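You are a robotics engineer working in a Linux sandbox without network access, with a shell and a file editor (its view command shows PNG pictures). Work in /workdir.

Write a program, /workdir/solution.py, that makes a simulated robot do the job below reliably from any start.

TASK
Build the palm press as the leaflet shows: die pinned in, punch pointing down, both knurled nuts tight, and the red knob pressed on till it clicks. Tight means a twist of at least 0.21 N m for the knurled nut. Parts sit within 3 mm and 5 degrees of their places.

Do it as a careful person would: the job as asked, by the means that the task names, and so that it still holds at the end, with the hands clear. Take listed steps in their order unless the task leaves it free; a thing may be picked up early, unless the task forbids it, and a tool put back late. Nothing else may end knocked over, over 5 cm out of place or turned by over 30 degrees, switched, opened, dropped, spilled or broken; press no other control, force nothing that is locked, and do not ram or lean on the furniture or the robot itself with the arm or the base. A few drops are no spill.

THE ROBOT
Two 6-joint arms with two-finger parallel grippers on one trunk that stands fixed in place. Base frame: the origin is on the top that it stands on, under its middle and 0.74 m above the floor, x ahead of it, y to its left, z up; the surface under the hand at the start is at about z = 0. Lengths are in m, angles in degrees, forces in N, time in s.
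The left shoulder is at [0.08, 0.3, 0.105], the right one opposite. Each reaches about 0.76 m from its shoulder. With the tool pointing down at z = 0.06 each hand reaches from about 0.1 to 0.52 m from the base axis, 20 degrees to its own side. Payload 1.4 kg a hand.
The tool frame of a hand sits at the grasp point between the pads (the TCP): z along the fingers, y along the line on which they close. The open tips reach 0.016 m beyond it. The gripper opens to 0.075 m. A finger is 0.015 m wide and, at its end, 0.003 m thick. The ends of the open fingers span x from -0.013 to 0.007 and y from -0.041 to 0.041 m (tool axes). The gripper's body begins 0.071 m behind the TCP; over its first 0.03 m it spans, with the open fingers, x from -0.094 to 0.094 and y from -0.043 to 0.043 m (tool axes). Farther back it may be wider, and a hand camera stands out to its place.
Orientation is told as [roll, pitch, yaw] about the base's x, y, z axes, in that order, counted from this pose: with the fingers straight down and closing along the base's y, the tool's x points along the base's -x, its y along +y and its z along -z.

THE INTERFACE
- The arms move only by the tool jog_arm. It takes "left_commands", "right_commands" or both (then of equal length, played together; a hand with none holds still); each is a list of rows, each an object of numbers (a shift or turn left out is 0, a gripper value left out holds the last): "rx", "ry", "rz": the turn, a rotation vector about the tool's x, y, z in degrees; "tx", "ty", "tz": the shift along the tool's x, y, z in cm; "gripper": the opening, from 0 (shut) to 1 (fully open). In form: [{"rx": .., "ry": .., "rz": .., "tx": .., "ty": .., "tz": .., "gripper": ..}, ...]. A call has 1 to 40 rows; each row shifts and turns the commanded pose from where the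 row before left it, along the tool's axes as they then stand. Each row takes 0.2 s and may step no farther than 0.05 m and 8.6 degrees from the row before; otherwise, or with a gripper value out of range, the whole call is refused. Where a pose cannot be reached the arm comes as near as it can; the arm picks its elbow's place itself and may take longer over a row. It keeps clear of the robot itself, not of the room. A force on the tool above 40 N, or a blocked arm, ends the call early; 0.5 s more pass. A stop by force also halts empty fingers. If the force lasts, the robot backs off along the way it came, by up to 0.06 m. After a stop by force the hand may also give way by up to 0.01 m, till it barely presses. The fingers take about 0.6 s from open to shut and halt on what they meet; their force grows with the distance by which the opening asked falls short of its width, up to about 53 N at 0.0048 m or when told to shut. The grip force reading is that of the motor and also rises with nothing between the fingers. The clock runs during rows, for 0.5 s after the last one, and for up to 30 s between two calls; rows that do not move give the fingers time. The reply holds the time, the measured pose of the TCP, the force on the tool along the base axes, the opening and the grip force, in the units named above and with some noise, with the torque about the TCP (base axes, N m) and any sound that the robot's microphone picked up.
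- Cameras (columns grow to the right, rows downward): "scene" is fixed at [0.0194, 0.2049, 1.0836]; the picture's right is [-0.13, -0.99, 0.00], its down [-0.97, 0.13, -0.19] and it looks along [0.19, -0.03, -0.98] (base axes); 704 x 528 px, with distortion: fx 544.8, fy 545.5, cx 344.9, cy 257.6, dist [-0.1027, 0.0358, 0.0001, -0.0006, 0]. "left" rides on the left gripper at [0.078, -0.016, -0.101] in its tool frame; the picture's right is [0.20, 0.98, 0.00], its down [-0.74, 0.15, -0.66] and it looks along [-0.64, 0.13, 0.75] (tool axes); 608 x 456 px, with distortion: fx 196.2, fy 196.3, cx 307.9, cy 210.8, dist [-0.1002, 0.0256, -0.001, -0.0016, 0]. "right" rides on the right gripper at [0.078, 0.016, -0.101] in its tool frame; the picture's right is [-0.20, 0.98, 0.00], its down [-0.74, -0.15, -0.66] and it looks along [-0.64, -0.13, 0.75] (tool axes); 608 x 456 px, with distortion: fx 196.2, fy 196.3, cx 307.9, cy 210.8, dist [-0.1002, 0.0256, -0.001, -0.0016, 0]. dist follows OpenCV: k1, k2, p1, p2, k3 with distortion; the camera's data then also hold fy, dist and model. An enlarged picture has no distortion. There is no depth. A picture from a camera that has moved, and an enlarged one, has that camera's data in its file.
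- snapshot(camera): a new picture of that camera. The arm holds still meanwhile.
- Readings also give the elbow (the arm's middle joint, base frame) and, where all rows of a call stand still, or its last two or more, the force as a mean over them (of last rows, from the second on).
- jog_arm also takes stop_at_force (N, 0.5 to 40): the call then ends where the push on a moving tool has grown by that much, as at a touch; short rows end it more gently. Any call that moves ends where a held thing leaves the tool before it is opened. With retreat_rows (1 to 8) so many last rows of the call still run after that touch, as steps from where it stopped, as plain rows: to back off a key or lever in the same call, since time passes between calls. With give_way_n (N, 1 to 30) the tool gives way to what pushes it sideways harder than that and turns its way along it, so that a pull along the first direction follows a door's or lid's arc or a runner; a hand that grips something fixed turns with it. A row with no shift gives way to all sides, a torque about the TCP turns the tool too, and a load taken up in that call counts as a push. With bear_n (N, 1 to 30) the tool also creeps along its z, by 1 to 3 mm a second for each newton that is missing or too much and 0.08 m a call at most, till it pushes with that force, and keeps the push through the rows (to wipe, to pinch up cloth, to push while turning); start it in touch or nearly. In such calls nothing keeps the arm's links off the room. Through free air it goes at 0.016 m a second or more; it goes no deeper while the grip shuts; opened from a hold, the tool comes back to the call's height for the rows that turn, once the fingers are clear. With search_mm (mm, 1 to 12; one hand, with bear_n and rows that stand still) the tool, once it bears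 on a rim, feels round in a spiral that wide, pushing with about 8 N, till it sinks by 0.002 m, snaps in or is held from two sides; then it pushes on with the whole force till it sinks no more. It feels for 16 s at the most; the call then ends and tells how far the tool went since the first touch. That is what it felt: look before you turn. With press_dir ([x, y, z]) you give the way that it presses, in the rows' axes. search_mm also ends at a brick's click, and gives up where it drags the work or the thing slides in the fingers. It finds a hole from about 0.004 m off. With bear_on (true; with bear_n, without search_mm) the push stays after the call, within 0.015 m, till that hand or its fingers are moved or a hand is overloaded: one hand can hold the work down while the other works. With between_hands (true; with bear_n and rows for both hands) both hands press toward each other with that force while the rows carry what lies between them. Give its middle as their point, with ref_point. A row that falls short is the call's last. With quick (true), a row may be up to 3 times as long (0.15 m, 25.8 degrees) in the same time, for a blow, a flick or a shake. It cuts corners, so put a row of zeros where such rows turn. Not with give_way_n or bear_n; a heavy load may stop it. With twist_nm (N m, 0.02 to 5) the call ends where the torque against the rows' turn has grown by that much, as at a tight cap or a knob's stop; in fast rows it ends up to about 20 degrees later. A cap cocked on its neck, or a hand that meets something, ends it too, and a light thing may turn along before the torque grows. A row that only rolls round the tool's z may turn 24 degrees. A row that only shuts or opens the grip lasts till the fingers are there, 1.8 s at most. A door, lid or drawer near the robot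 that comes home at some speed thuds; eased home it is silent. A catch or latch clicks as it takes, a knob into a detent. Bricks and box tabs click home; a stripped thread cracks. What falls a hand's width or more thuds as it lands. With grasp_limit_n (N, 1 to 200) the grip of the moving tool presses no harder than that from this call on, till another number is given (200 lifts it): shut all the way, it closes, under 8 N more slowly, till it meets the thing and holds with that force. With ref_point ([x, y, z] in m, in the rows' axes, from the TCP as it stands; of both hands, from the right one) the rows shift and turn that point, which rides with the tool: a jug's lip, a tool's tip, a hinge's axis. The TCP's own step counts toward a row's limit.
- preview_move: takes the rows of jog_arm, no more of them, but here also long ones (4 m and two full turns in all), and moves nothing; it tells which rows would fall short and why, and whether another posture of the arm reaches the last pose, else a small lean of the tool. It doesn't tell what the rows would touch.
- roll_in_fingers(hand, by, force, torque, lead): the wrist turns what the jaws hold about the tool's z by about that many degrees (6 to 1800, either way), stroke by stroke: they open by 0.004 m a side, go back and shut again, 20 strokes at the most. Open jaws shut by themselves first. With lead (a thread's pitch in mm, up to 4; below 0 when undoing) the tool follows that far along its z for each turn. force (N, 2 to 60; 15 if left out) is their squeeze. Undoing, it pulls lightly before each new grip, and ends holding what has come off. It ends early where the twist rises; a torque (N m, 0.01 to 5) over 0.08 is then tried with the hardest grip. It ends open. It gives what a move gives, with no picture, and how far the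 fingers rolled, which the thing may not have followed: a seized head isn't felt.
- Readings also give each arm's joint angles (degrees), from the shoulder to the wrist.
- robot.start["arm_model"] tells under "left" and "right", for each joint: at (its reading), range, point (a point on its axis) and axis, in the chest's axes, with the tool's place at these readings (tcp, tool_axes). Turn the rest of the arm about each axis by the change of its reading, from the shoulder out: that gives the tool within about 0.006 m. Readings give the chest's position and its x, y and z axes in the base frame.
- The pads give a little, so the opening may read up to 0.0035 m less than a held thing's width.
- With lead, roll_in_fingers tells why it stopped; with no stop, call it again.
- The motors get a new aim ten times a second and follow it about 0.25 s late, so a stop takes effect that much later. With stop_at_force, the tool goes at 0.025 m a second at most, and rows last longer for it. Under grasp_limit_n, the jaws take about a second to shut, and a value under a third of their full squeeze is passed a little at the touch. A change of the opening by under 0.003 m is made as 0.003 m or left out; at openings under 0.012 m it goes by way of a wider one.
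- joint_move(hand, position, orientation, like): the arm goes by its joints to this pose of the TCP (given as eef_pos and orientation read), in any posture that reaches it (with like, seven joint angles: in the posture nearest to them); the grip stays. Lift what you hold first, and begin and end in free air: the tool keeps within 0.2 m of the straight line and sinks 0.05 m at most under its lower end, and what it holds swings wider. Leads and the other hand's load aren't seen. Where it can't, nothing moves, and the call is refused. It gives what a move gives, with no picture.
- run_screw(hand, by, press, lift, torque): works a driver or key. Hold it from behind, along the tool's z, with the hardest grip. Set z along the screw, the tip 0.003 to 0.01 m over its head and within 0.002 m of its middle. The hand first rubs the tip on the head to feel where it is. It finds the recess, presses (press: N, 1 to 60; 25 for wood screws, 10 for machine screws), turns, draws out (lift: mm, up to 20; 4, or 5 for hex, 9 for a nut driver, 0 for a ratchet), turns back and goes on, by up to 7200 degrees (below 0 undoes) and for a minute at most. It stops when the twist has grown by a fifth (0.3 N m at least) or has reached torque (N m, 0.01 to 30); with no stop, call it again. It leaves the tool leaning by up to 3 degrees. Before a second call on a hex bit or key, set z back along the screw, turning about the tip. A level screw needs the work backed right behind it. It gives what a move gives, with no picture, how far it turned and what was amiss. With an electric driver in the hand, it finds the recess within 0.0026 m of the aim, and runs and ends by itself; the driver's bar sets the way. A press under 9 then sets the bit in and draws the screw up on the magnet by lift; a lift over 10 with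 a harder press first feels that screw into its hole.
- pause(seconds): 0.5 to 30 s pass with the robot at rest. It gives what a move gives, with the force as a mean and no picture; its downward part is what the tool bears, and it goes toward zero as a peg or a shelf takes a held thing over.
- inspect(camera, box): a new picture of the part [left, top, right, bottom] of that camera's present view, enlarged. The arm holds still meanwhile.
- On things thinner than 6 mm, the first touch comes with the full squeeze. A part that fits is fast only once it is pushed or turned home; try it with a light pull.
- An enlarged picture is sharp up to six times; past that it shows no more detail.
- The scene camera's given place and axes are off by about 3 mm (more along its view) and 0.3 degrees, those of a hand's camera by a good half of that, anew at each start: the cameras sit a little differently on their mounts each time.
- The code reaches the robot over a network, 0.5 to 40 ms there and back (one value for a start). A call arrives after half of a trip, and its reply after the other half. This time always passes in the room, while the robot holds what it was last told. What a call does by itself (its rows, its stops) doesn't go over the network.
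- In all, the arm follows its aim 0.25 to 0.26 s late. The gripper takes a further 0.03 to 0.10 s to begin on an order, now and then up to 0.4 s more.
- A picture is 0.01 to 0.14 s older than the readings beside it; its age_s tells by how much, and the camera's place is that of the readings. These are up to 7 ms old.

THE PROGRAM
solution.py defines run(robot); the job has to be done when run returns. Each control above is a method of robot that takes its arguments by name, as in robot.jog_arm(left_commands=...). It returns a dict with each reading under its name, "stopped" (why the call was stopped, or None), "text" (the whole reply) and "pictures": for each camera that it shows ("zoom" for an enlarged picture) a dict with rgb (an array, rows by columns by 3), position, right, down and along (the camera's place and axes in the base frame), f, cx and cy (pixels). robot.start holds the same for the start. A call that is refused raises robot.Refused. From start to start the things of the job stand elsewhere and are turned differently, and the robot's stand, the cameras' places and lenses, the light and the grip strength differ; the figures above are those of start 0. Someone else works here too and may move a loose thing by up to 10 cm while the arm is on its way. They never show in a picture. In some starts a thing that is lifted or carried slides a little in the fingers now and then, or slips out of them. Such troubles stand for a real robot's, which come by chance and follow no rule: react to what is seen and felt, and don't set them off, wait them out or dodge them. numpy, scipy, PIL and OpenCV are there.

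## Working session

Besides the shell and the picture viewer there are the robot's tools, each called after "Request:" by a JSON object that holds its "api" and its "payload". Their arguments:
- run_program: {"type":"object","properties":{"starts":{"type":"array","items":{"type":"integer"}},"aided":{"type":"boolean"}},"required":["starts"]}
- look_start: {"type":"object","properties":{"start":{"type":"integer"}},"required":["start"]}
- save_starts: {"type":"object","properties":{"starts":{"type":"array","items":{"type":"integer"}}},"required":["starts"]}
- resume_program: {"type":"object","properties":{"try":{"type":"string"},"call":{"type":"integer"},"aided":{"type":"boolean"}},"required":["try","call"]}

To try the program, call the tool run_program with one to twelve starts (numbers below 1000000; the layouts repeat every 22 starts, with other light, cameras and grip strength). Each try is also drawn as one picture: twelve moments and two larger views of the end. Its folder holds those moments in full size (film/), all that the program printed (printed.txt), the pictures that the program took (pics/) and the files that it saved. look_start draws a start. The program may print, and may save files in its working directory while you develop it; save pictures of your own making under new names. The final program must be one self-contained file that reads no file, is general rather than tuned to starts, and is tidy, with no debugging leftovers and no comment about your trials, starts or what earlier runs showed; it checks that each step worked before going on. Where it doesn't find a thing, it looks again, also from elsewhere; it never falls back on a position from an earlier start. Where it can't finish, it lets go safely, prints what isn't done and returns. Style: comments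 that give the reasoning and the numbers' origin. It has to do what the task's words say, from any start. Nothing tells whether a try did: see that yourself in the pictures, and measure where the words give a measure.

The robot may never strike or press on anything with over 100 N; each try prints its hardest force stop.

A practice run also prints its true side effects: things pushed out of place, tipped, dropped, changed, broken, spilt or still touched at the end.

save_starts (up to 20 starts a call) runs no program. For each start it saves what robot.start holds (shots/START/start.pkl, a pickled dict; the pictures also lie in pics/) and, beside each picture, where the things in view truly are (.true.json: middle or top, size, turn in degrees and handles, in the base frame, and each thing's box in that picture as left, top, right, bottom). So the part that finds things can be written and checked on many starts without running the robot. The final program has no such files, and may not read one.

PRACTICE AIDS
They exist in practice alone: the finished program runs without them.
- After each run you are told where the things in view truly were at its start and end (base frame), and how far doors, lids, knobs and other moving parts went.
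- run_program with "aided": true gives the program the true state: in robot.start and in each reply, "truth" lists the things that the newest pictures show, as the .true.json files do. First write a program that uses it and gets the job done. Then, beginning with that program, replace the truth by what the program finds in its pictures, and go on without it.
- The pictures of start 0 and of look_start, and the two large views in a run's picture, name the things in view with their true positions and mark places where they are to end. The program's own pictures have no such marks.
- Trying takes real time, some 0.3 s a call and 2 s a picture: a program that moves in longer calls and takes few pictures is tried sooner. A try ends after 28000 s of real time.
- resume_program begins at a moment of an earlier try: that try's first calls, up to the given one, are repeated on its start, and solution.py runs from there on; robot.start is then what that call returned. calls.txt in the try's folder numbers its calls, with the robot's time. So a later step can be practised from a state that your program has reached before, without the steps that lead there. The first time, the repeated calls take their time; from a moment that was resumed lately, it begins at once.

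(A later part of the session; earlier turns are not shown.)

View /workdir/view/a.png

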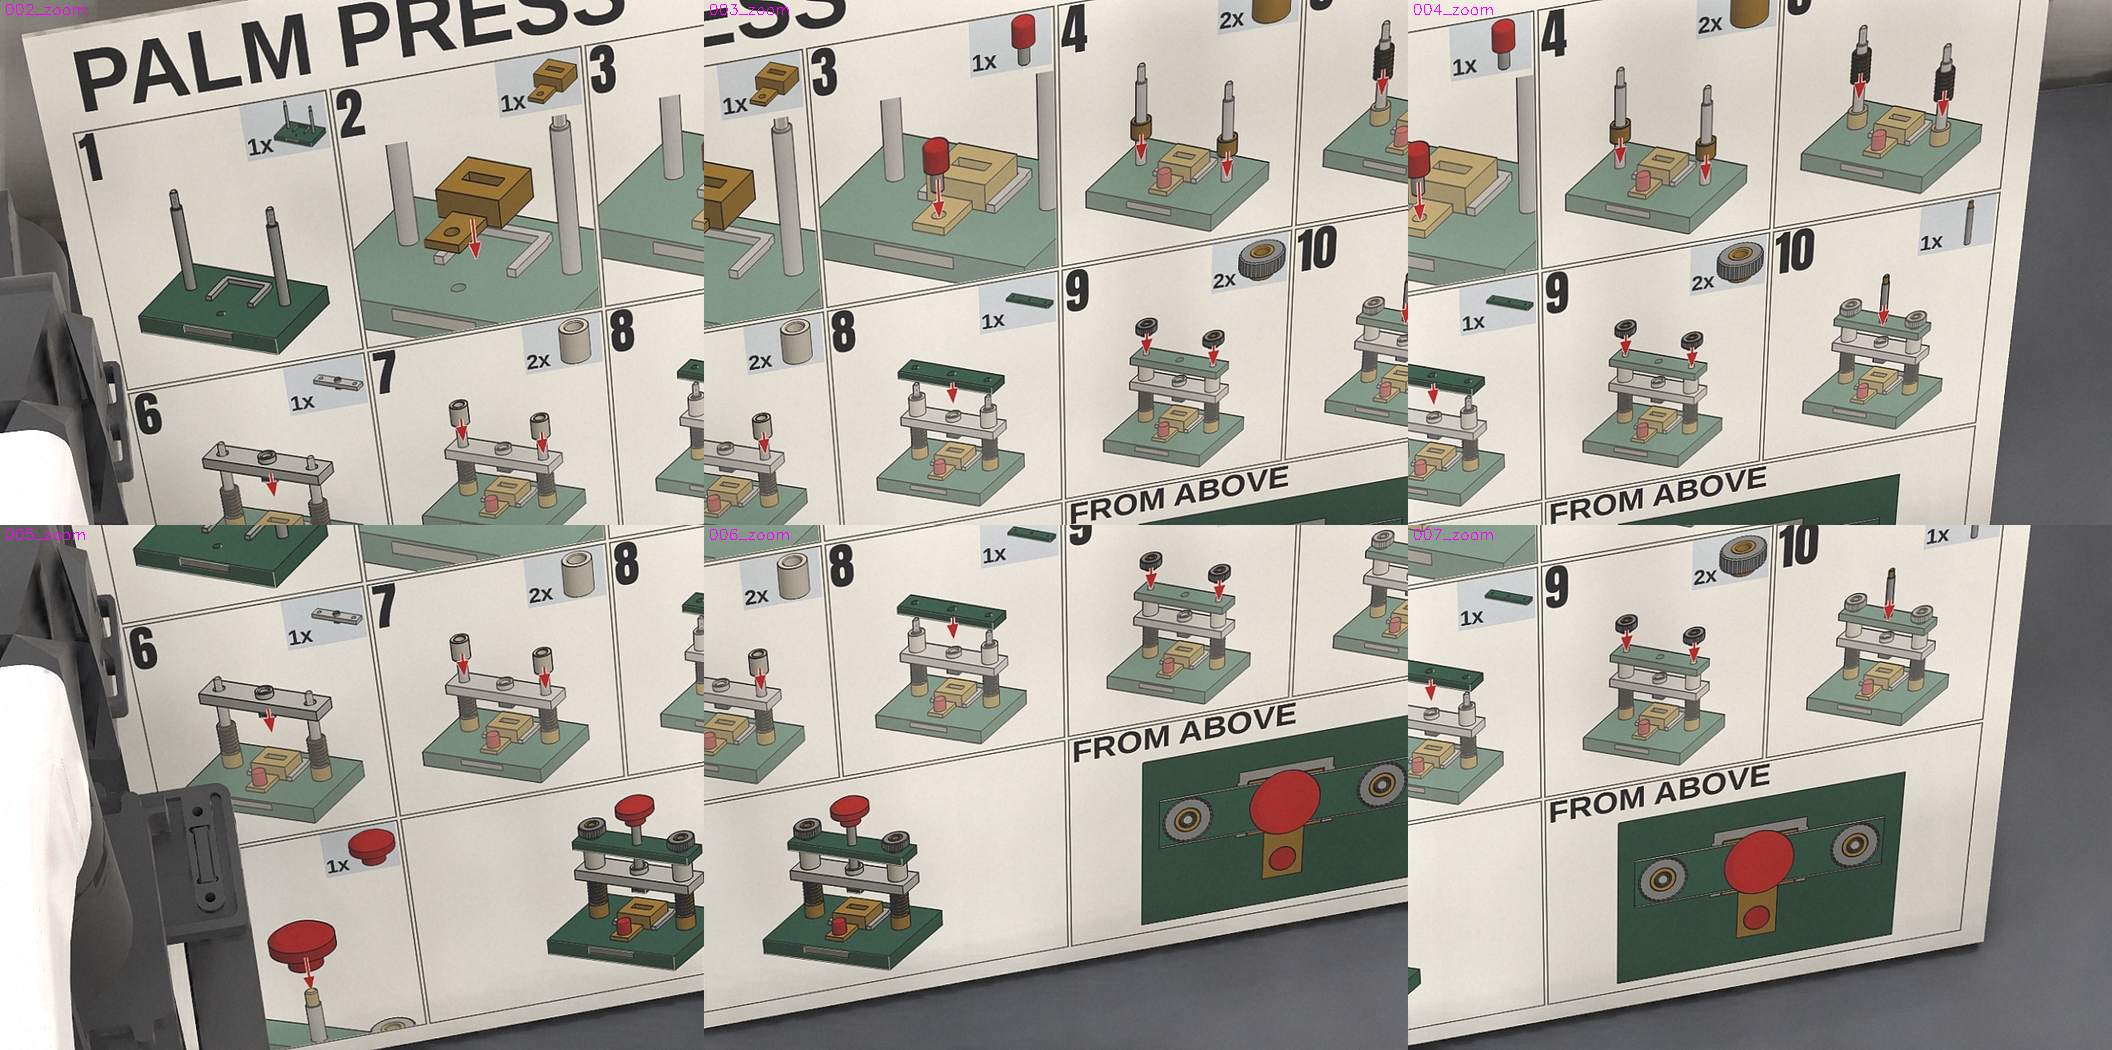

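View /workdir/view/b.png

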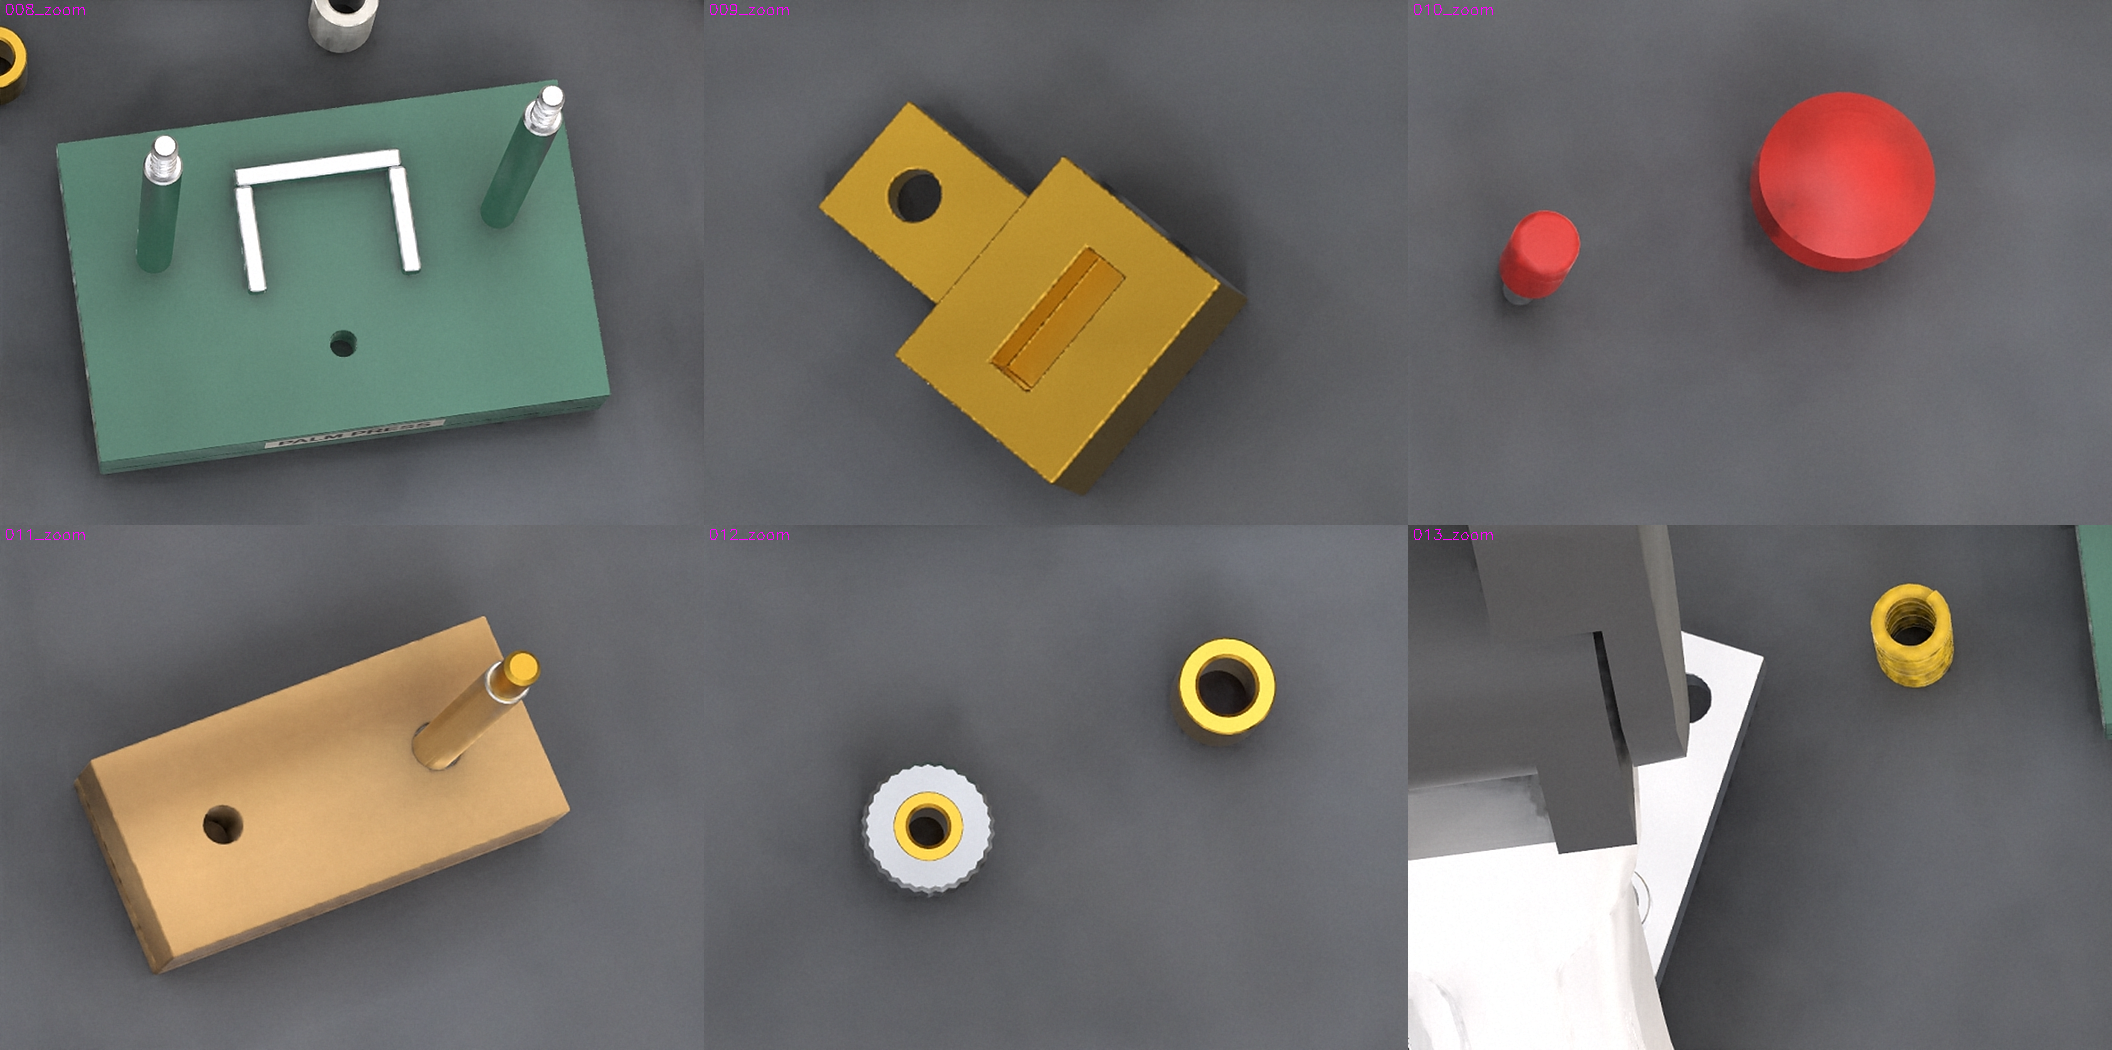

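```bash
cd /workdir; cat > dev/lay.py <<'E'
import json,pickle,numpy as np,collections
by=collections.defaultdict(list)
for i in range(24):
    seen={}
    for c in('scene','left','right'):
        for t in json.load(open(f'shots/{i}/pics/000_{c}.true.json'))['things']:
            seen[(t['name'],tuple(t['centre']))]=t
    s=pickle.load(open(f'shots/{i}/start.pkl','rb'))
    p=s['pictures']['scene']
    print(i,len(seen),p['position'],p['along'],p['f'],s['left_eef_pos'],s['right_eef_pos'],s['chest position'],s['pictures']['left']['f'])
    for t in seen.values(): by[t['name']].append((i,t))
for n,l in by.items():
    print(n,len(l),set(tuple(t['size']) for i,t in l),set(tuple(t['foot_top_z']) for i,t in l),set(t['tilt'] for i,t in l), set(k for i,t in l for k in t))
    print('   ','; '.join(f"{i}:{t['centre'][0]:.2f},{t['centre'][1]:.2f},{t['yaw']:.0f}" for i,t in l))
E
python3 dev/lay.py
```

```text
0 16 [0.0194 0.2049 1.0836] [ 0.1901 -0.0253 -0.9814] 544.8 [0.399, 0.2945, 0.1181] [0.3966, -0.2947, 0.1292] [0.0, 0.0001, 0.1049] 196.2
1 16 [-0.2586  0.5272  1.2241] [ 0.3852 -0.3443 -0.8562] 651.6 [0.3976, 0.2952, 0.1183] [0.398, -0.2949, 0.1229] [0.0001, -0.0001, 0.1049] 196.2
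2 16 [-0.0683 -0.1644  1.4097] [ 0.2388  0.1943 -0.9514] 651.6 [0.3987, 0.2941, 0.1151] [0.397, -0.2949, 0.1258] [-0.0, 0.0001, 0.105] 196.2
3 16 [-0.0264  0.5332  0.886 ] [ 0.2502 -0.5202 -0.8166] 482.8 [0.3987, 0.2946, 0.12] [0.395, -0.2952, 0.1252] [-0.0, -0.0001, 0.105] 196.2
4 16 [-0.2136  0.5271  0.7197] [ 0.4998 -0.6397 -0.584 ] 612.4 [0.3991, 0.2947, 0.113] [0.4005, -0.2953, 0.1197] [0.0001, -0.0, 0.1048] 196.2
5 16 [-0.1162  0.4824  0.8514] [ 0.3654 -0.5034 -0.783 ] 561.2 [0.3987, 0.2944, 0.1163] [0.3994, -0.2947, 0.121] [0.0001, 0.0001, 0.1049] 196.2
6 16 [-0.4966  0.8228  0.9649] [ 0.6005 -0.5222 -0.6055] 651.6 [0.3957, 0.2952, 0.124] [0.3959, -0.2943, 0.1233] [0.0001, -0.0, 0.105] 196.2
7 16 [-0.147   0.3552  0.9718] [ 0.4171 -0.285  -0.863 ] 570.3 [0.3982, 0.2948, 0.1126] [0.3996, -0.2943, 0.1201] [-0.0, 0.0, 0.105] 196.2
8 16 [-0.5638  1.3912  0.6271] [ 0.4799 -0.8245 -0.2997] 651.6 [0.3953, 0.2945, 0.1159] [0.3983, -0.2949, 0.1212] [-0.0, -0.0001, 0.105] 196.2
9 16 [-0.3418  0.7158  1.1626] [ 0.4541 -0.4401 -0.7747] 651.6 [0.3961, 0.2954, 0.1157] [0.3982, -0.2947, 0.121] [0.0002, 0.0001, 0.105] 196.2
10 16 [-0.2288  0.5916  1.2096] [ 0.3634 -0.4612 -0.8095] 651.6 [0.3978, 0.295, 0.118] [0.3968, -0.2947, 0.123] [0.0002, 0.0, 0.1052] 196.2
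11 16 [-0.2654  0.6359  1.1521] [ 0.4234 -0.4627 -0.7789] 651.6 [0.3986, 0.2943, 0.1176] [0.3982, -0.2947, 0.1214] [-0.0001, 0.0001, 0.105] 196.2
12 16 [-0.1553  0.435   0.8533] [ 0.419  -0.4184 -0.8058] 554.4 [0.3971, 0.2943, 0.1163] [0.3979, -0.2948, 0.1218] [0.0001, 0.0, 0.105] 196.2
13 16 [-0.1043  0.4313  0.8884] [ 0.2809 -0.5537 -0.7839] 651.6 [0.3995, 0.2942, 0.1169] [0.3982, -0.2947, 0.1205] [-0.0, -0.0001, 0.1049] 196.2
14 16 [-0.1179 -0.4295  0.8613] [ 0.3366  0.4869 -0.806 ] 581.0 [0.3978, 0.2941, 0.121] [0.3989, -0.2948, 0.1257] [-0.0002, 0.0001, 0.105] 196.2
15 16 [-0.1891 -0.3323  0.9663] [ 0.417   0.4047 -0.8138] 609.8 [0.3994, 0.2945, 0.1153] [0.3987, -0.295, 0.1208] [0.0001, 0.0, 0.1051] 196.2
16 16 [-0.2564  0.6431  1.126 ] [ 0.4024 -0.519  -0.7541] 651.6 [0.3983, 0.2948, 0.1161] [0.3985, -0.2943, 0.1214] [0.0, 0.0003, 0.105] 196.2
17 16 [ 0.024  -0.0764  1.1246] [ 0.1381  0.0745 -0.9876] 598.9 [0.393, 0.295, 0.1193] [0.3974, -0.2954, 0.1214] [0.0, -0.0001, 0.105] 196.2
18 16 [0.0152 0.3195 1.0309] [ 0.2955 -0.2339 -0.9263] 620.5 [0.4002, 0.2939, 0.1131] [0.399, -0.295, 0.1205] [0.0002, -0.0001, 0.1051] 196.2
19 16 [-0.2432  0.4967  0.7119] [ 0.5788 -0.5557 -0.5968] 651.6 [0.3982, 0.2943, 0.1158] [0.3983, -0.2958, 0.1208] [0.0001, -0.0001, 0.1051] 196.2
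20 16 [ 0.005  -0.167   1.1036] [ 0.2468  0.2337 -0.9405] 651.6 [0.398, 0.2948, 0.1166] [0.3971, -0.295, 0.1222] [-0.0, -0.0001, 0.105] 196.2
21 16 [-0.1535 -0.1327  1.096 ] [ 0.2731  0.1795 -0.9451] 465.8 [0.3979, 0.2946, 0.1159] [0.3982, -0.295, 0.1211] [-0.0002, 0.0, 0.105] 196.2
22 16 [-0.298  -0.4467  0.6954] [ 0.5636  0.5863 -0.5819] 532.6 [0.399, 0.2943, 0.1179] [0.3962, -0.2949, 0.1294] [0.0, -0.0001, 0.1051] 196.2
23 16 [-0.0901 -0.0025  0.6321] [ 0.5439 -0.0197 -0.8389] 380.4 [0.3976, 0.2952, 0.1183] [0.3983, -0.295, 0.123] [0.0, 0.0001, 0.1051] 196.2
brass die 24 {(0.044, 0.068, 0.02)} {(0.0, 0.02)} {0} {'box', 'tilt', 'centre', 'size', 'foot_top_z', 'name', 'yaw'}
    0:0.21,0.49,134; 1:0.25,0.39,166; 2:0.15,0.08,170; 3:0.11,0.04,-157; 4:0.16,0.00,-138; 5:0.12,0.07,-167; 6:0.39,-0.01,13; 7:0.31,0.40,151; 8:0.12,0.08,159; 9:0.14,0.19,-55; 10:0.11,0.06,57; 11:0.28,0.29,57; 12:0.43,0.21,-100; 13:0.10,-0.10,159; 14:0.24,0.33,28; 15:0.25,0.43,-72; 16:0.17,0.13,84; 17:0.11,-0.01,170; 18:0.38,0.08,-178; 19:0.32,0.11,-134; 20:0.25,0.25,106; 21:0.40,0.18,23; 22:0.21,0.49,134; 23:0.25,0.39,166
red die pin 23 {(0.016, 0.016, 0.035)} {(0.0, 0.035)} {0} {'box', 'tilt', 'centre', 'size', 'foot_top_z', 'name', 'yaw'}
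    0:0.37,-0.07,-87; 1:0.32,0.12,93; 2:0.15,-0.07,-15; 3:0.23,-0.22,158; 4:0.39,-0.29,100; 6:0.41,-0.22,165; 7:0.27,-0.15,-71; 8:0.47,-0.24,-170; 9:0.12,0.12,-121; 10:0.26,-0.46,6; 11:0.38,0.04,118; 12:0.16,-0.07,-127; 13:0.30,-0.30,106; 14:0.12,-0.23,17; 15:0.34,-0.14,-164; 16:0.19,-0.12,-27; 17:0.23,-0.24,180; 18:0.15,-0.23,84; 19:0.14,-0.26,-48; 20:0.33,0.01,4; 21:0.14,0.17,54; 22:0.37,-0.07,-87; 23:0.32,0.12,93
ram plate 24 {(0.15, 0.032, 0.038)} {(0.0, 0.038), (-0.015, 0.061), (-0.015, 0.06), (0.0, 0.032)} {0, 90, 15} {'box', 'tilt', 'centre', 'size', 'foot_top_z', 'name', 'yaw'}
    0:0.20,0.30,155; 1:0.42,-0.00,70; 2:0.17,0.43,-147; 3:0.55,0.28,122; 4:0.21,0.21,151; 5:0.36,0.31,-138; 6:0.46,0.45,132; 7:0.52,0.27,92; 8:0.20,0.18,-11; 9:0.22,0.38,-178; 10:0.42,0.08,107; 11:0.20,0.15,56; 12:0.39,-0.05,104; 13:0.41,0.12,72; 14:0.35,0.30,94; 15:0.45,0.34,79; 16:0.41,0.23,56; 17:0.35,0.18,-89; 18:0.46,-0.03,105; 19:0.19,0.23,92; 20:0.40,0.29,-81; 21:0.27,0.27,51; 22:0.20,0.30,155; 23:0.42,-0.00,70
green crosshead 24 {(0.15, 0.03, 0.012)} {(0.0, 0.012)} {0} {'box', 'tilt', 'centre', 'size', 'foot_top_z', 'name', 'yaw'}
    0:0.43,0.06,-96; 1:0.43,-0.30,-79; 2:0.40,0.05,104; 3:0.45,-0.23,-81; 4:0.31,-0.57,-171; 5:0.38,-0.20,35; 6:0.24,-0.24,-20; 7:0.36,-0.23,-70; 8:0.36,-0.25,106; 9:0.42,-0.33,41; 10:0.41,-0.38,0; 11:0.45,-0.24,-101; 12:0.40,-0.34,-104; 13:0.36,-0.15,120; 14:0.44,-0.09,89; 15:0.35,-0.29,137; 16:0.40,-0.46,-91; 17:0.36,-0.05,120; 18:0.35,-0.20,86; 19:0.38,-0.16,-94; 20:0.45,-0.29,-168; 21:0.20,-0.39,159; 22:0.43,0.06,-96; 23:0.43,-0.30,-79
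push rod 24 {(0.01, 0.01, 0.085)} {(0.006, 0.091)} {0} {'box', 'tilt', 'centre', 'size', 'foot_top_z', 'name', 'yaw'}
    0:0.25,-0.13,-77; 1:0.19,-0.21,-122; 2:0.22,-0.14,-87; 3:0.29,-0.22,-120; 4:0.32,-0.32,-68; 5:0.23,-0.21,-102; 6:0.21,-0.12,-59; 7:0.14,-0.17,-87; 8:0.27,-0.23,-64; 9:0.21,-0.20,-90; 10:0.23,-0.31,-107; 11:0.16,-0.22,-87; 12:0.20,-0.33,-108; 13:0.22,-0.25,-102; 14:0.24,-0.21,-55; 15:0.24,-0.15,-60; 16:0.28,-0.33,-57; 17:0.23,-0.18,-106; 18:0.14,-0.04,-109; 19:0.33,-0.35,-87; 20:0.20,-0.17,-69; 21:0.12,-0.07,-72; 22:0.25,-0.13,-77; 23:0.19,-0.21,-122
brass collar 47 {(0.022, 0.021, 0.02)} {(0.0, 0.02)} {0} {'box', 'tilt', 'centre', 'size', 'foot_top_z', 'name', 'yaw'}
    0:0.16,0.07,163; 0:0.37,0.18,-120; 1:0.23,0.15,-81; 1:0.10,0.19,94; 2:0.36,0.21,140; 2:0.46,0.10,-10; 3:0.25,0.12,-76; 3:0.18,0.01,-8; 4:0.52,0.10,135; 4:0.51,0.17,-43; 5:0.09,-0.03,-128; 5:0.14,0.31,-118; 6:0.33,0.25,-28; 6:0.08,0.10,102; 7:0.42,0.03,85; 7:0.18,0.04,-124; 8:0.17,0.32,106; 8:0.17,0.01,-109; 9:0.39,0.03,88; 9:0.39,0.37,158; 10:0.22,0.12,-21; 10:0.11,0.19,-18; 11:0.23,-0.15,-160; 11:0.17,-0.05,77; 12:0.29,0.02,106; 12:0.10,0.10,144; 13:0.32,0.27,178; 14:0.17,0.16,-60; 14:0.41,0.12,-147; 15:0.36,0.41,-69; 15:0.22,0.26,-173; 16:0.24,0.05,165; 16:0.35,0.03,38; 17:0.09,0.15,42; 17:0.06,0.06,-68; 18:0.15,0.24,136; 18:0.31,0.51,177; 19:0.23,0.02,-99; 19:0.15,-0.03,-103; 20:0.35,0.40,-174; 20:0.22,0.33,-125; 21:0.34,0.37,-17; 21:0.40,0.12,87; 22:0.16,0.07,163; 22:0.37,0.18,-120; 23:0.23,0.15,-81; 23:0.10,0.19,94
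yellow press spring 45 {(0.021, 0.02, 0.04)} {(0.0, 0.04)} {0} {'box', 'tilt', 'centre', 'size', 'foot_top_z', 'name', 'yaw'}
    0:0.49,0.40,-162; 0:0.26,0.21,-46; 1:0.45,0.30,35; 1:0.27,0.11,-10; 2:0.26,0.34,-165; 2:0.46,0.19,32; 3:0.24,0.37,-137; 3:0.32,0.16,74; 4:0.32,0.14,72; 4:0.13,0.10,-11; 5:0.20,0.07,-33; 5:0.24,0.29,-168; 6:0.18,0.06,-177; 7:0.23,0.11,-19; 7:0.29,0.11,72; 8:0.40,0.16,59; 9:0.23,0.25,88; 9:0.28,0.24,42; 10:0.42,0.30,-130; 10:0.46,-0.07,-140; 11:0.35,0.21,-136; 12:0.24,0.31,-6; 12:0.47,-0.03,-43; 13:0.18,0.11,-69; 13:0.40,-0.02,41; 14:0.31,0.23,-79; 14:0.28,0.17,178; 15:0.30,0.23,86; 15:0.14,0.44,65; 16:0.45,-0.00,157; 16:0.27,0.13,115; 17:0.28,0.20,-27; 17:0.13,0.22,-156; 18:0.38,0.16,-39; 18:0.43,0.40,-92; 19:0.51,0.15,-157; 19:0.19,-0.03,42; 20:0.34,0.12,35; 20:0.07,0.09,129; 21:0.14,0.45,-121; 21:0.46,0.40,130; 22:0.49,0.40,-162; 22:0.26,0.21,-46; 23:0.45,0.30,35; 23:0.27,0.11,-10
white spacer 48 {(0.022, 0.021, 0.028)} {(0.0, 0.028)} {0} {'box', 'tilt', 'centre', 'size', 'foot_top_z', 'name', 'yaw'}
    0:0.40,-0.28,-38; 0:0.38,0.06,76; 1:0.43,-0.11,137; 1:0.37,-0.11,-5; 2:0.33,-0.07,56; 2:0.28,-0.17,-146; 3:0.16,-0.10,144; 3:0.34,-0.42,161; 4:0.38,-0.43,-100; 4:0.35,-0.38,4; 5:0.39,0.02,151; 5:0.06,-0.12,-37; 6:0.28,-0.12,125; 6:0.41,0.08,28; 7:0.32,-0.33,84; 7:0.23,-0.42,96; 8:0.38,0.03,171; 8:0.14,-0.13,101; 9:0.44,-0.16,-153; 9:0.37,-0.22,-94; 10:0.39,-0.19,-112; 10:0.32,-0.28,-126; 11:0.38,-0.15,-125; 11:0.18,-0.29,7; 12:0.23,-0.39,-19; 12:0.20,-0.19,177; 13:0.29,-0.36,141; 13:0.01,-0.45,-135; 14:0.29,-0.37,83; 14:0.36,-0.32,-92; 15:0.08,0.06,22; 15:0.06,-0.12,-125; 16:0.21,-0.45,-4; 16:0.03,-0.16,-69; 17:0.28,-0.26,130; 17:0.26,-0.45,116; 18:0.21,-0.34,-72; 18:0.11,-0.13,3; 19:0.40,-0.52,-176; 19:0.40,-0.46,15; 20:0.41,0.09,-51; 20:0.23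,-0.24,36; 21:0.43,-0.24,-169; 21:0.21,-0.06,147; 22:0.40,-0.28,-38; 22:0.38,0.06,76; 23:0.43,-0.11,137; 23:0.37,-0.11,-5
red palm knob 23 {(0.042, 0.042, 0.03)} {(0.0, 0.03)} {0} {'box', 'tilt', 'centre', 'size', 'foot_top_z', 'name', 'yaw'}
    0:0.38,-0.15,59; 1:0.24,-0.33,70; 2:0.23,-0.26,92; 3:0.19,-0.30,175; 4:0.22,-0.30,93; 5:0.35,-0.41,-78; 6:0.39,-0.13,118; 7:0.35,-0.48,36; 8:0.16,-0.37,173; 9:0.09,0.03,173; 10:0.21,-0.52,107; 11:0.32,-0.35,50; 12:0.44,-0.22,55; 13:-0.01,-0.19,156; 14:0.32,-0.13,136; 15:0.53,-0.15,-69; 16:0.26,-0.52,49; 17:0.04,-0.08,-173; 18:0.45,-0.21,-131; 20:0.32,-0.42,-145; 21:0.39,-0.02,-161; 22:0.38,-0.15,59; 23:0.24,-0.33,70
knurled nut 47 {(0.029, 0.028, 0.018)} {(0.0, 0.018)} {0} {'box', 'tilt', 'centre', 'size', 'foot_top_z', 'name', 'yaw'}
    0:0.14,0.14,172; 0:0.15,-0.07,158; 1:0.38,-0.20,-177; 1:0.30,-0.44,168; 2:0.28,0.26,8; 2:0.31,-0.35,0; 3:0.48,0.02,-154; 3:0.47,-0.03,-35; 4:0.39,-0.17,110; 4:0.16,-0.29,147; 5:0.27,0.12,158; 5:0.44,0.04,58; 6:0.13,0.09,-174; 6:0.46,-0.24,64; 7:0.43,-0.06,-174; 7:0.18,-0.31,-158; 8:0.10,-0.03,-7; 8:0.27,-0.10,59; 9:0.29,-0.11,78; 9:0.29,-0.21,-141; 10:0.46,-0.16,46; 10:0.40,-0.07,-140; 11:0.33,-0.25,74; 11:0.44,-0.41,-46; 12:0.14,-0.16,49; 12:0.32,-0.52,-62; 13:0.41,-0.37,143; 13:0.23,-0.44,-49; 14:0.13,0.04,-172; 14:0.48,-0.27,29; 15:0.43,0.16,-89; 15:0.31,-0.07,50; 16:0.19,0.06,150; 16:0.43,-0.19,158; 17:0.24,-0.33,12; 18:0.39,-0.07,155; 18:0.53,-0.22,175; 19:0.39,-0.04,157; 19:0.15,-0.12,120; 20:0.42,-0.12,-176; 20:0.32,-0.14,145; 21:0.42,-0.09,105; 21:0.21,-0.12,-154; 22:0.14,0.14,172; 22:0.15,-0.07,158; 23:0.38,-0.20,-177; 23:0.30,-0.44,168
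wooden rest 22 {(0.084, 0.048, 0.024)} {(0.0, 0.024)} {0} {'box', 'tilt', 'centre', 'size', 'foot_top_z', 'name', 'yaw'}
    0:0.41,0.29,-90; 1:0.41,0.19,-90; 2:0.41,0.29,-90; 3:0.41,0.19,-90; 5:0.41,0.19,-90; 6:0.41,0.29,-90; 7:0.41,0.19,-90; 8:0.41,0.24,-90; 9:0.41,0.24,-90; 10:0.41,0.14,-90; 11:0.41,0.19,-90; 12:0.41,0.09,-90; 13:0.34,0.11,-104; 14:0.41,0.24,-90; 15:0.41,0.29,-90; 17:0.35,0.24,-90; 18:0.41,0.29,-90; 19:0.41,0.09,-90; 20:0.35,0.24,-90; 21:0.41,0.29,-90; 22:0.41,0.29,-90; 23:0.41,0.19,-90
press base 9 {(0.17, 0.11, 0.148)} {(0.0, 0.148)} {0} {'box', 'tilt', 'centre', 'size', 'foot_top_z', 'name', 'yaw'}
    0:0.28,0.08,-90; 2:0.28,0.08,-90; 6:0.28,0.08,-90; 15:0.28,0.08,-90; 16:0.28,-0.12,-90; 18:0.28,0.08,-90; 19:0.28,-0.12,-90; 21:0.28,0.08,-90; 22:0.28,0.08,-90
pin block 15 {(0.1, 0.05, 0.022)} {(0.0, 0.022)} {0} {'box', 'tilt', 'centre', 'size', 'foot_top_z', 'name', 'yaw'}
    1:0.20,-0.19,-122; 3:0.30,-0.20,-120; 4:0.30,-0.29,-68; 5:0.23,-0.19,-102; 8:0.26,-0.20,-64; 9:0.21,-0.17,-90; 10:0.24,-0.28,-107; 11:0.16,-0.19,-87; 12:0.21,-0.30,-108; 13:0.23,-0.23,-102; 14:0.23,-0.18,-55; 16:0.27,-0.30,-57; 17:0.24,-0.15,-106; 19:0.33,-0.32,-87; 23:0.20,-0.19,-122
leaflet 3 {(0.42, 0.193, 0.265)} {(0.0, 0.265)} {0} {'box', 'tilt', 'centre', 'size', 'foot_top_z', 'name', 'yaw'}
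    4:0.57,-0.17,-91; 8:0.56,0.16,-89; 17:0.55,0.17,-86
blue cord spool 4 {(0.092, 0.092, 0.09)} {(0.0, 0.09)} {0} {'tilt', 'centre', 'size', 'foot_top_z', 'name', 'yaw'}
    5:0.64,0.44,-90; 7:0.64,0.44,-90; 11:0.64,0.44,-90; 13:0.58,0.39,-90
yellow webbing roll 2 {(0.124, 0.121, 0.025)} {(0.0, 0.025)} {0} {'box', 'tilt', 'centre', 'size', 'foot_top_z', 'name', 'yaw'}
    6:0.62,-0.37,-90; 20:0.57,-0.42,-90
```

```bash
cd /workdir; cat > dev/lay2.py <<'E'
import json,pickle,numpy as np,collections
for i in range(24):
    seen={}
    for c in('scene','left','right'):
        for t in json.load(open(f'shots/{i}/pics/000_{c}.true.json'))['things']:
            seen[(t['name'],tuple(t['centre']))]=t
    print(i,[ {k:v for k,v in t.items() if k not in('box','size','name')} for t in seen.values() if t['name'] in('ram plate',)],[t['centre'] for t in seen.values() if t['name'] in('press base','wooden rest')])
E
python3 dev/lay2.py
```

```text
0 [{'centre': [0.198, 0.298, 0.019], 'yaw': 155.0, 'tilt': 0, 'foot_top_z': [0.0, 0.038]}] [[0.405, 0.29, 0.012], [0.285, 0.08, 0.074]]
1 [{'centre': [0.423, -0.001, 0.019], 'yaw': 70.0, 'tilt': 0, 'foot_top_z': [0.0, 0.038]}] [[0.405, 0.19, 0.012]]
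2 [{'centre': [0.167, 0.428, 0.019], 'yaw': -147.0, 'tilt': 0, 'foot_top_z': [0.0, 0.038]}] [[0.405, 0.29, 0.012], [0.285, 0.08, 0.074]]
3 [{'centre': [0.547, 0.281, 0.019], 'yaw': 122.0, 'tilt': 0, 'foot_top_z': [0.0, 0.038]}] [[0.405, 0.19, 0.012]]
4 [{'centre': [0.206, 0.207, 0.019], 'yaw': 151.0, 'tilt': 0, 'foot_top_z': [0.0, 0.038]}] []
5 [{'centre': [0.364, 0.308, 0.019], 'yaw': -138.0, 'tilt': 0, 'foot_top_z': [0.0, 0.038]}] [[0.405, 0.19, 0.012]]
6 [{'centre': [0.458, 0.445, 0.019], 'yaw': 132.0, 'tilt': 0, 'foot_top_z': [0.0, 0.038]}] [[0.405, 0.29, 0.012], [0.285, 0.08, 0.074]]
7 [{'centre': [0.524, 0.267, 0.019], 'yaw': 92.0, 'tilt': 0, 'foot_top_z': [0.0, 0.038]}] [[0.405, 0.19, 0.012]]
8 [{'centre': [0.198, 0.177, 0.019], 'yaw': -11.0, 'tilt': 0, 'foot_top_z': [0.0, 0.038]}] [[0.405, 0.24, 0.012]]
9 [{'centre': [0.221, 0.384, 0.019], 'yaw': -178.0, 'tilt': 0, 'foot_top_z': [0.0, 0.038]}] [[0.405, 0.24, 0.012]]
10 [{'centre': [0.421, 0.081, 0.023], 'yaw': 107.0, 'tilt': 15, 'foot_top_z': [-0.015, 0.061]}] [[0.405, 0.14, 0.012]]
11 [{'centre': [0.197, 0.153, 0.019], 'yaw': 56.0, 'tilt': 0, 'foot_top_z': [0.0, 0.038]}] [[0.405, 0.19, 0.012]]
12 [{'centre': [0.394, -0.05, 0.019], 'yaw': 104.0, 'tilt': 0, 'foot_top_z': [0.0, 0.038]}] [[0.405, 0.09, 0.012]]
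13 [{'centre': [0.409, 0.12, 0.016], 'yaw': 72.0, 'tilt': 90, 'foot_top_z': [0.0, 0.032]}] [[0.336, 0.107, 0.012]]
14 [{'centre': [0.354, 0.303, 0.016], 'yaw': 94.0, 'tilt': 90, 'foot_top_z': [0.0, 0.032]}] [[0.405, 0.24, 0.012]]
15 [{'centre': [0.449, 0.338, 0.019], 'yaw': 79.0, 'tilt': 0, 'foot_top_z': [0.0, 0.038]}] [[0.405, 0.29, 0.012], [0.285, 0.08, 0.074]]
16 [{'centre': [0.415, 0.233, 0.019], 'yaw': 56.0, 'tilt': 0, 'foot_top_z': [0.0, 0.038]}] [[0.285, -0.12, 0.074]]
17 [{'centre': [0.353, 0.181, 0.022], 'yaw': -89.0, 'tilt': 15, 'foot_top_z': [-0.015, 0.06]}] [[0.355, 0.24, 0.012]]
18 [{'centre': [0.461, -0.028, 0.019], 'yaw': 105.0, 'tilt': 0, 'foot_top_z': [0.0, 0.038]}] [[0.405, 0.29, 0.012], [0.285, 0.08, 0.074]]
19 [{'centre': [0.194, 0.235, 0.019], 'yaw': 92.0, 'tilt': 0, 'foot_top_z': [0.0, 0.038]}] [[0.405, 0.09, 0.012], [0.285, -0.12, 0.074]]
20 [{'centre': [0.401, 0.286, 0.019], 'yaw': -81.0, 'tilt': 0, 'foot_top_z': [0.0, 0.038]}] [[0.355, 0.24, 0.012]]
21 [{'centre': [0.268, 0.27, 0.019], 'yaw': 51.0, 'tilt': 0, 'foot_top_z': [0.0, 0.038]}] [[0.405, 0.29, 0.012], [0.285, 0.08, 0.074]]
22 [{'centre': [0.198, 0.298, 0.019], 'yaw': 155.0, 'tilt': 0, 'foot_top_z': [0.0, 0.038]}] [[0.405, 0.29, 0.012], [0.285, 0.08, 0.074]]
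23 [{'centre': [0.423, -0.001, 0.019], 'yaw': 70.0, 'tilt': 0, 'foot_top_z': [0.0, 0.038]}] [[0.405, 0.19, 0.012]]
```

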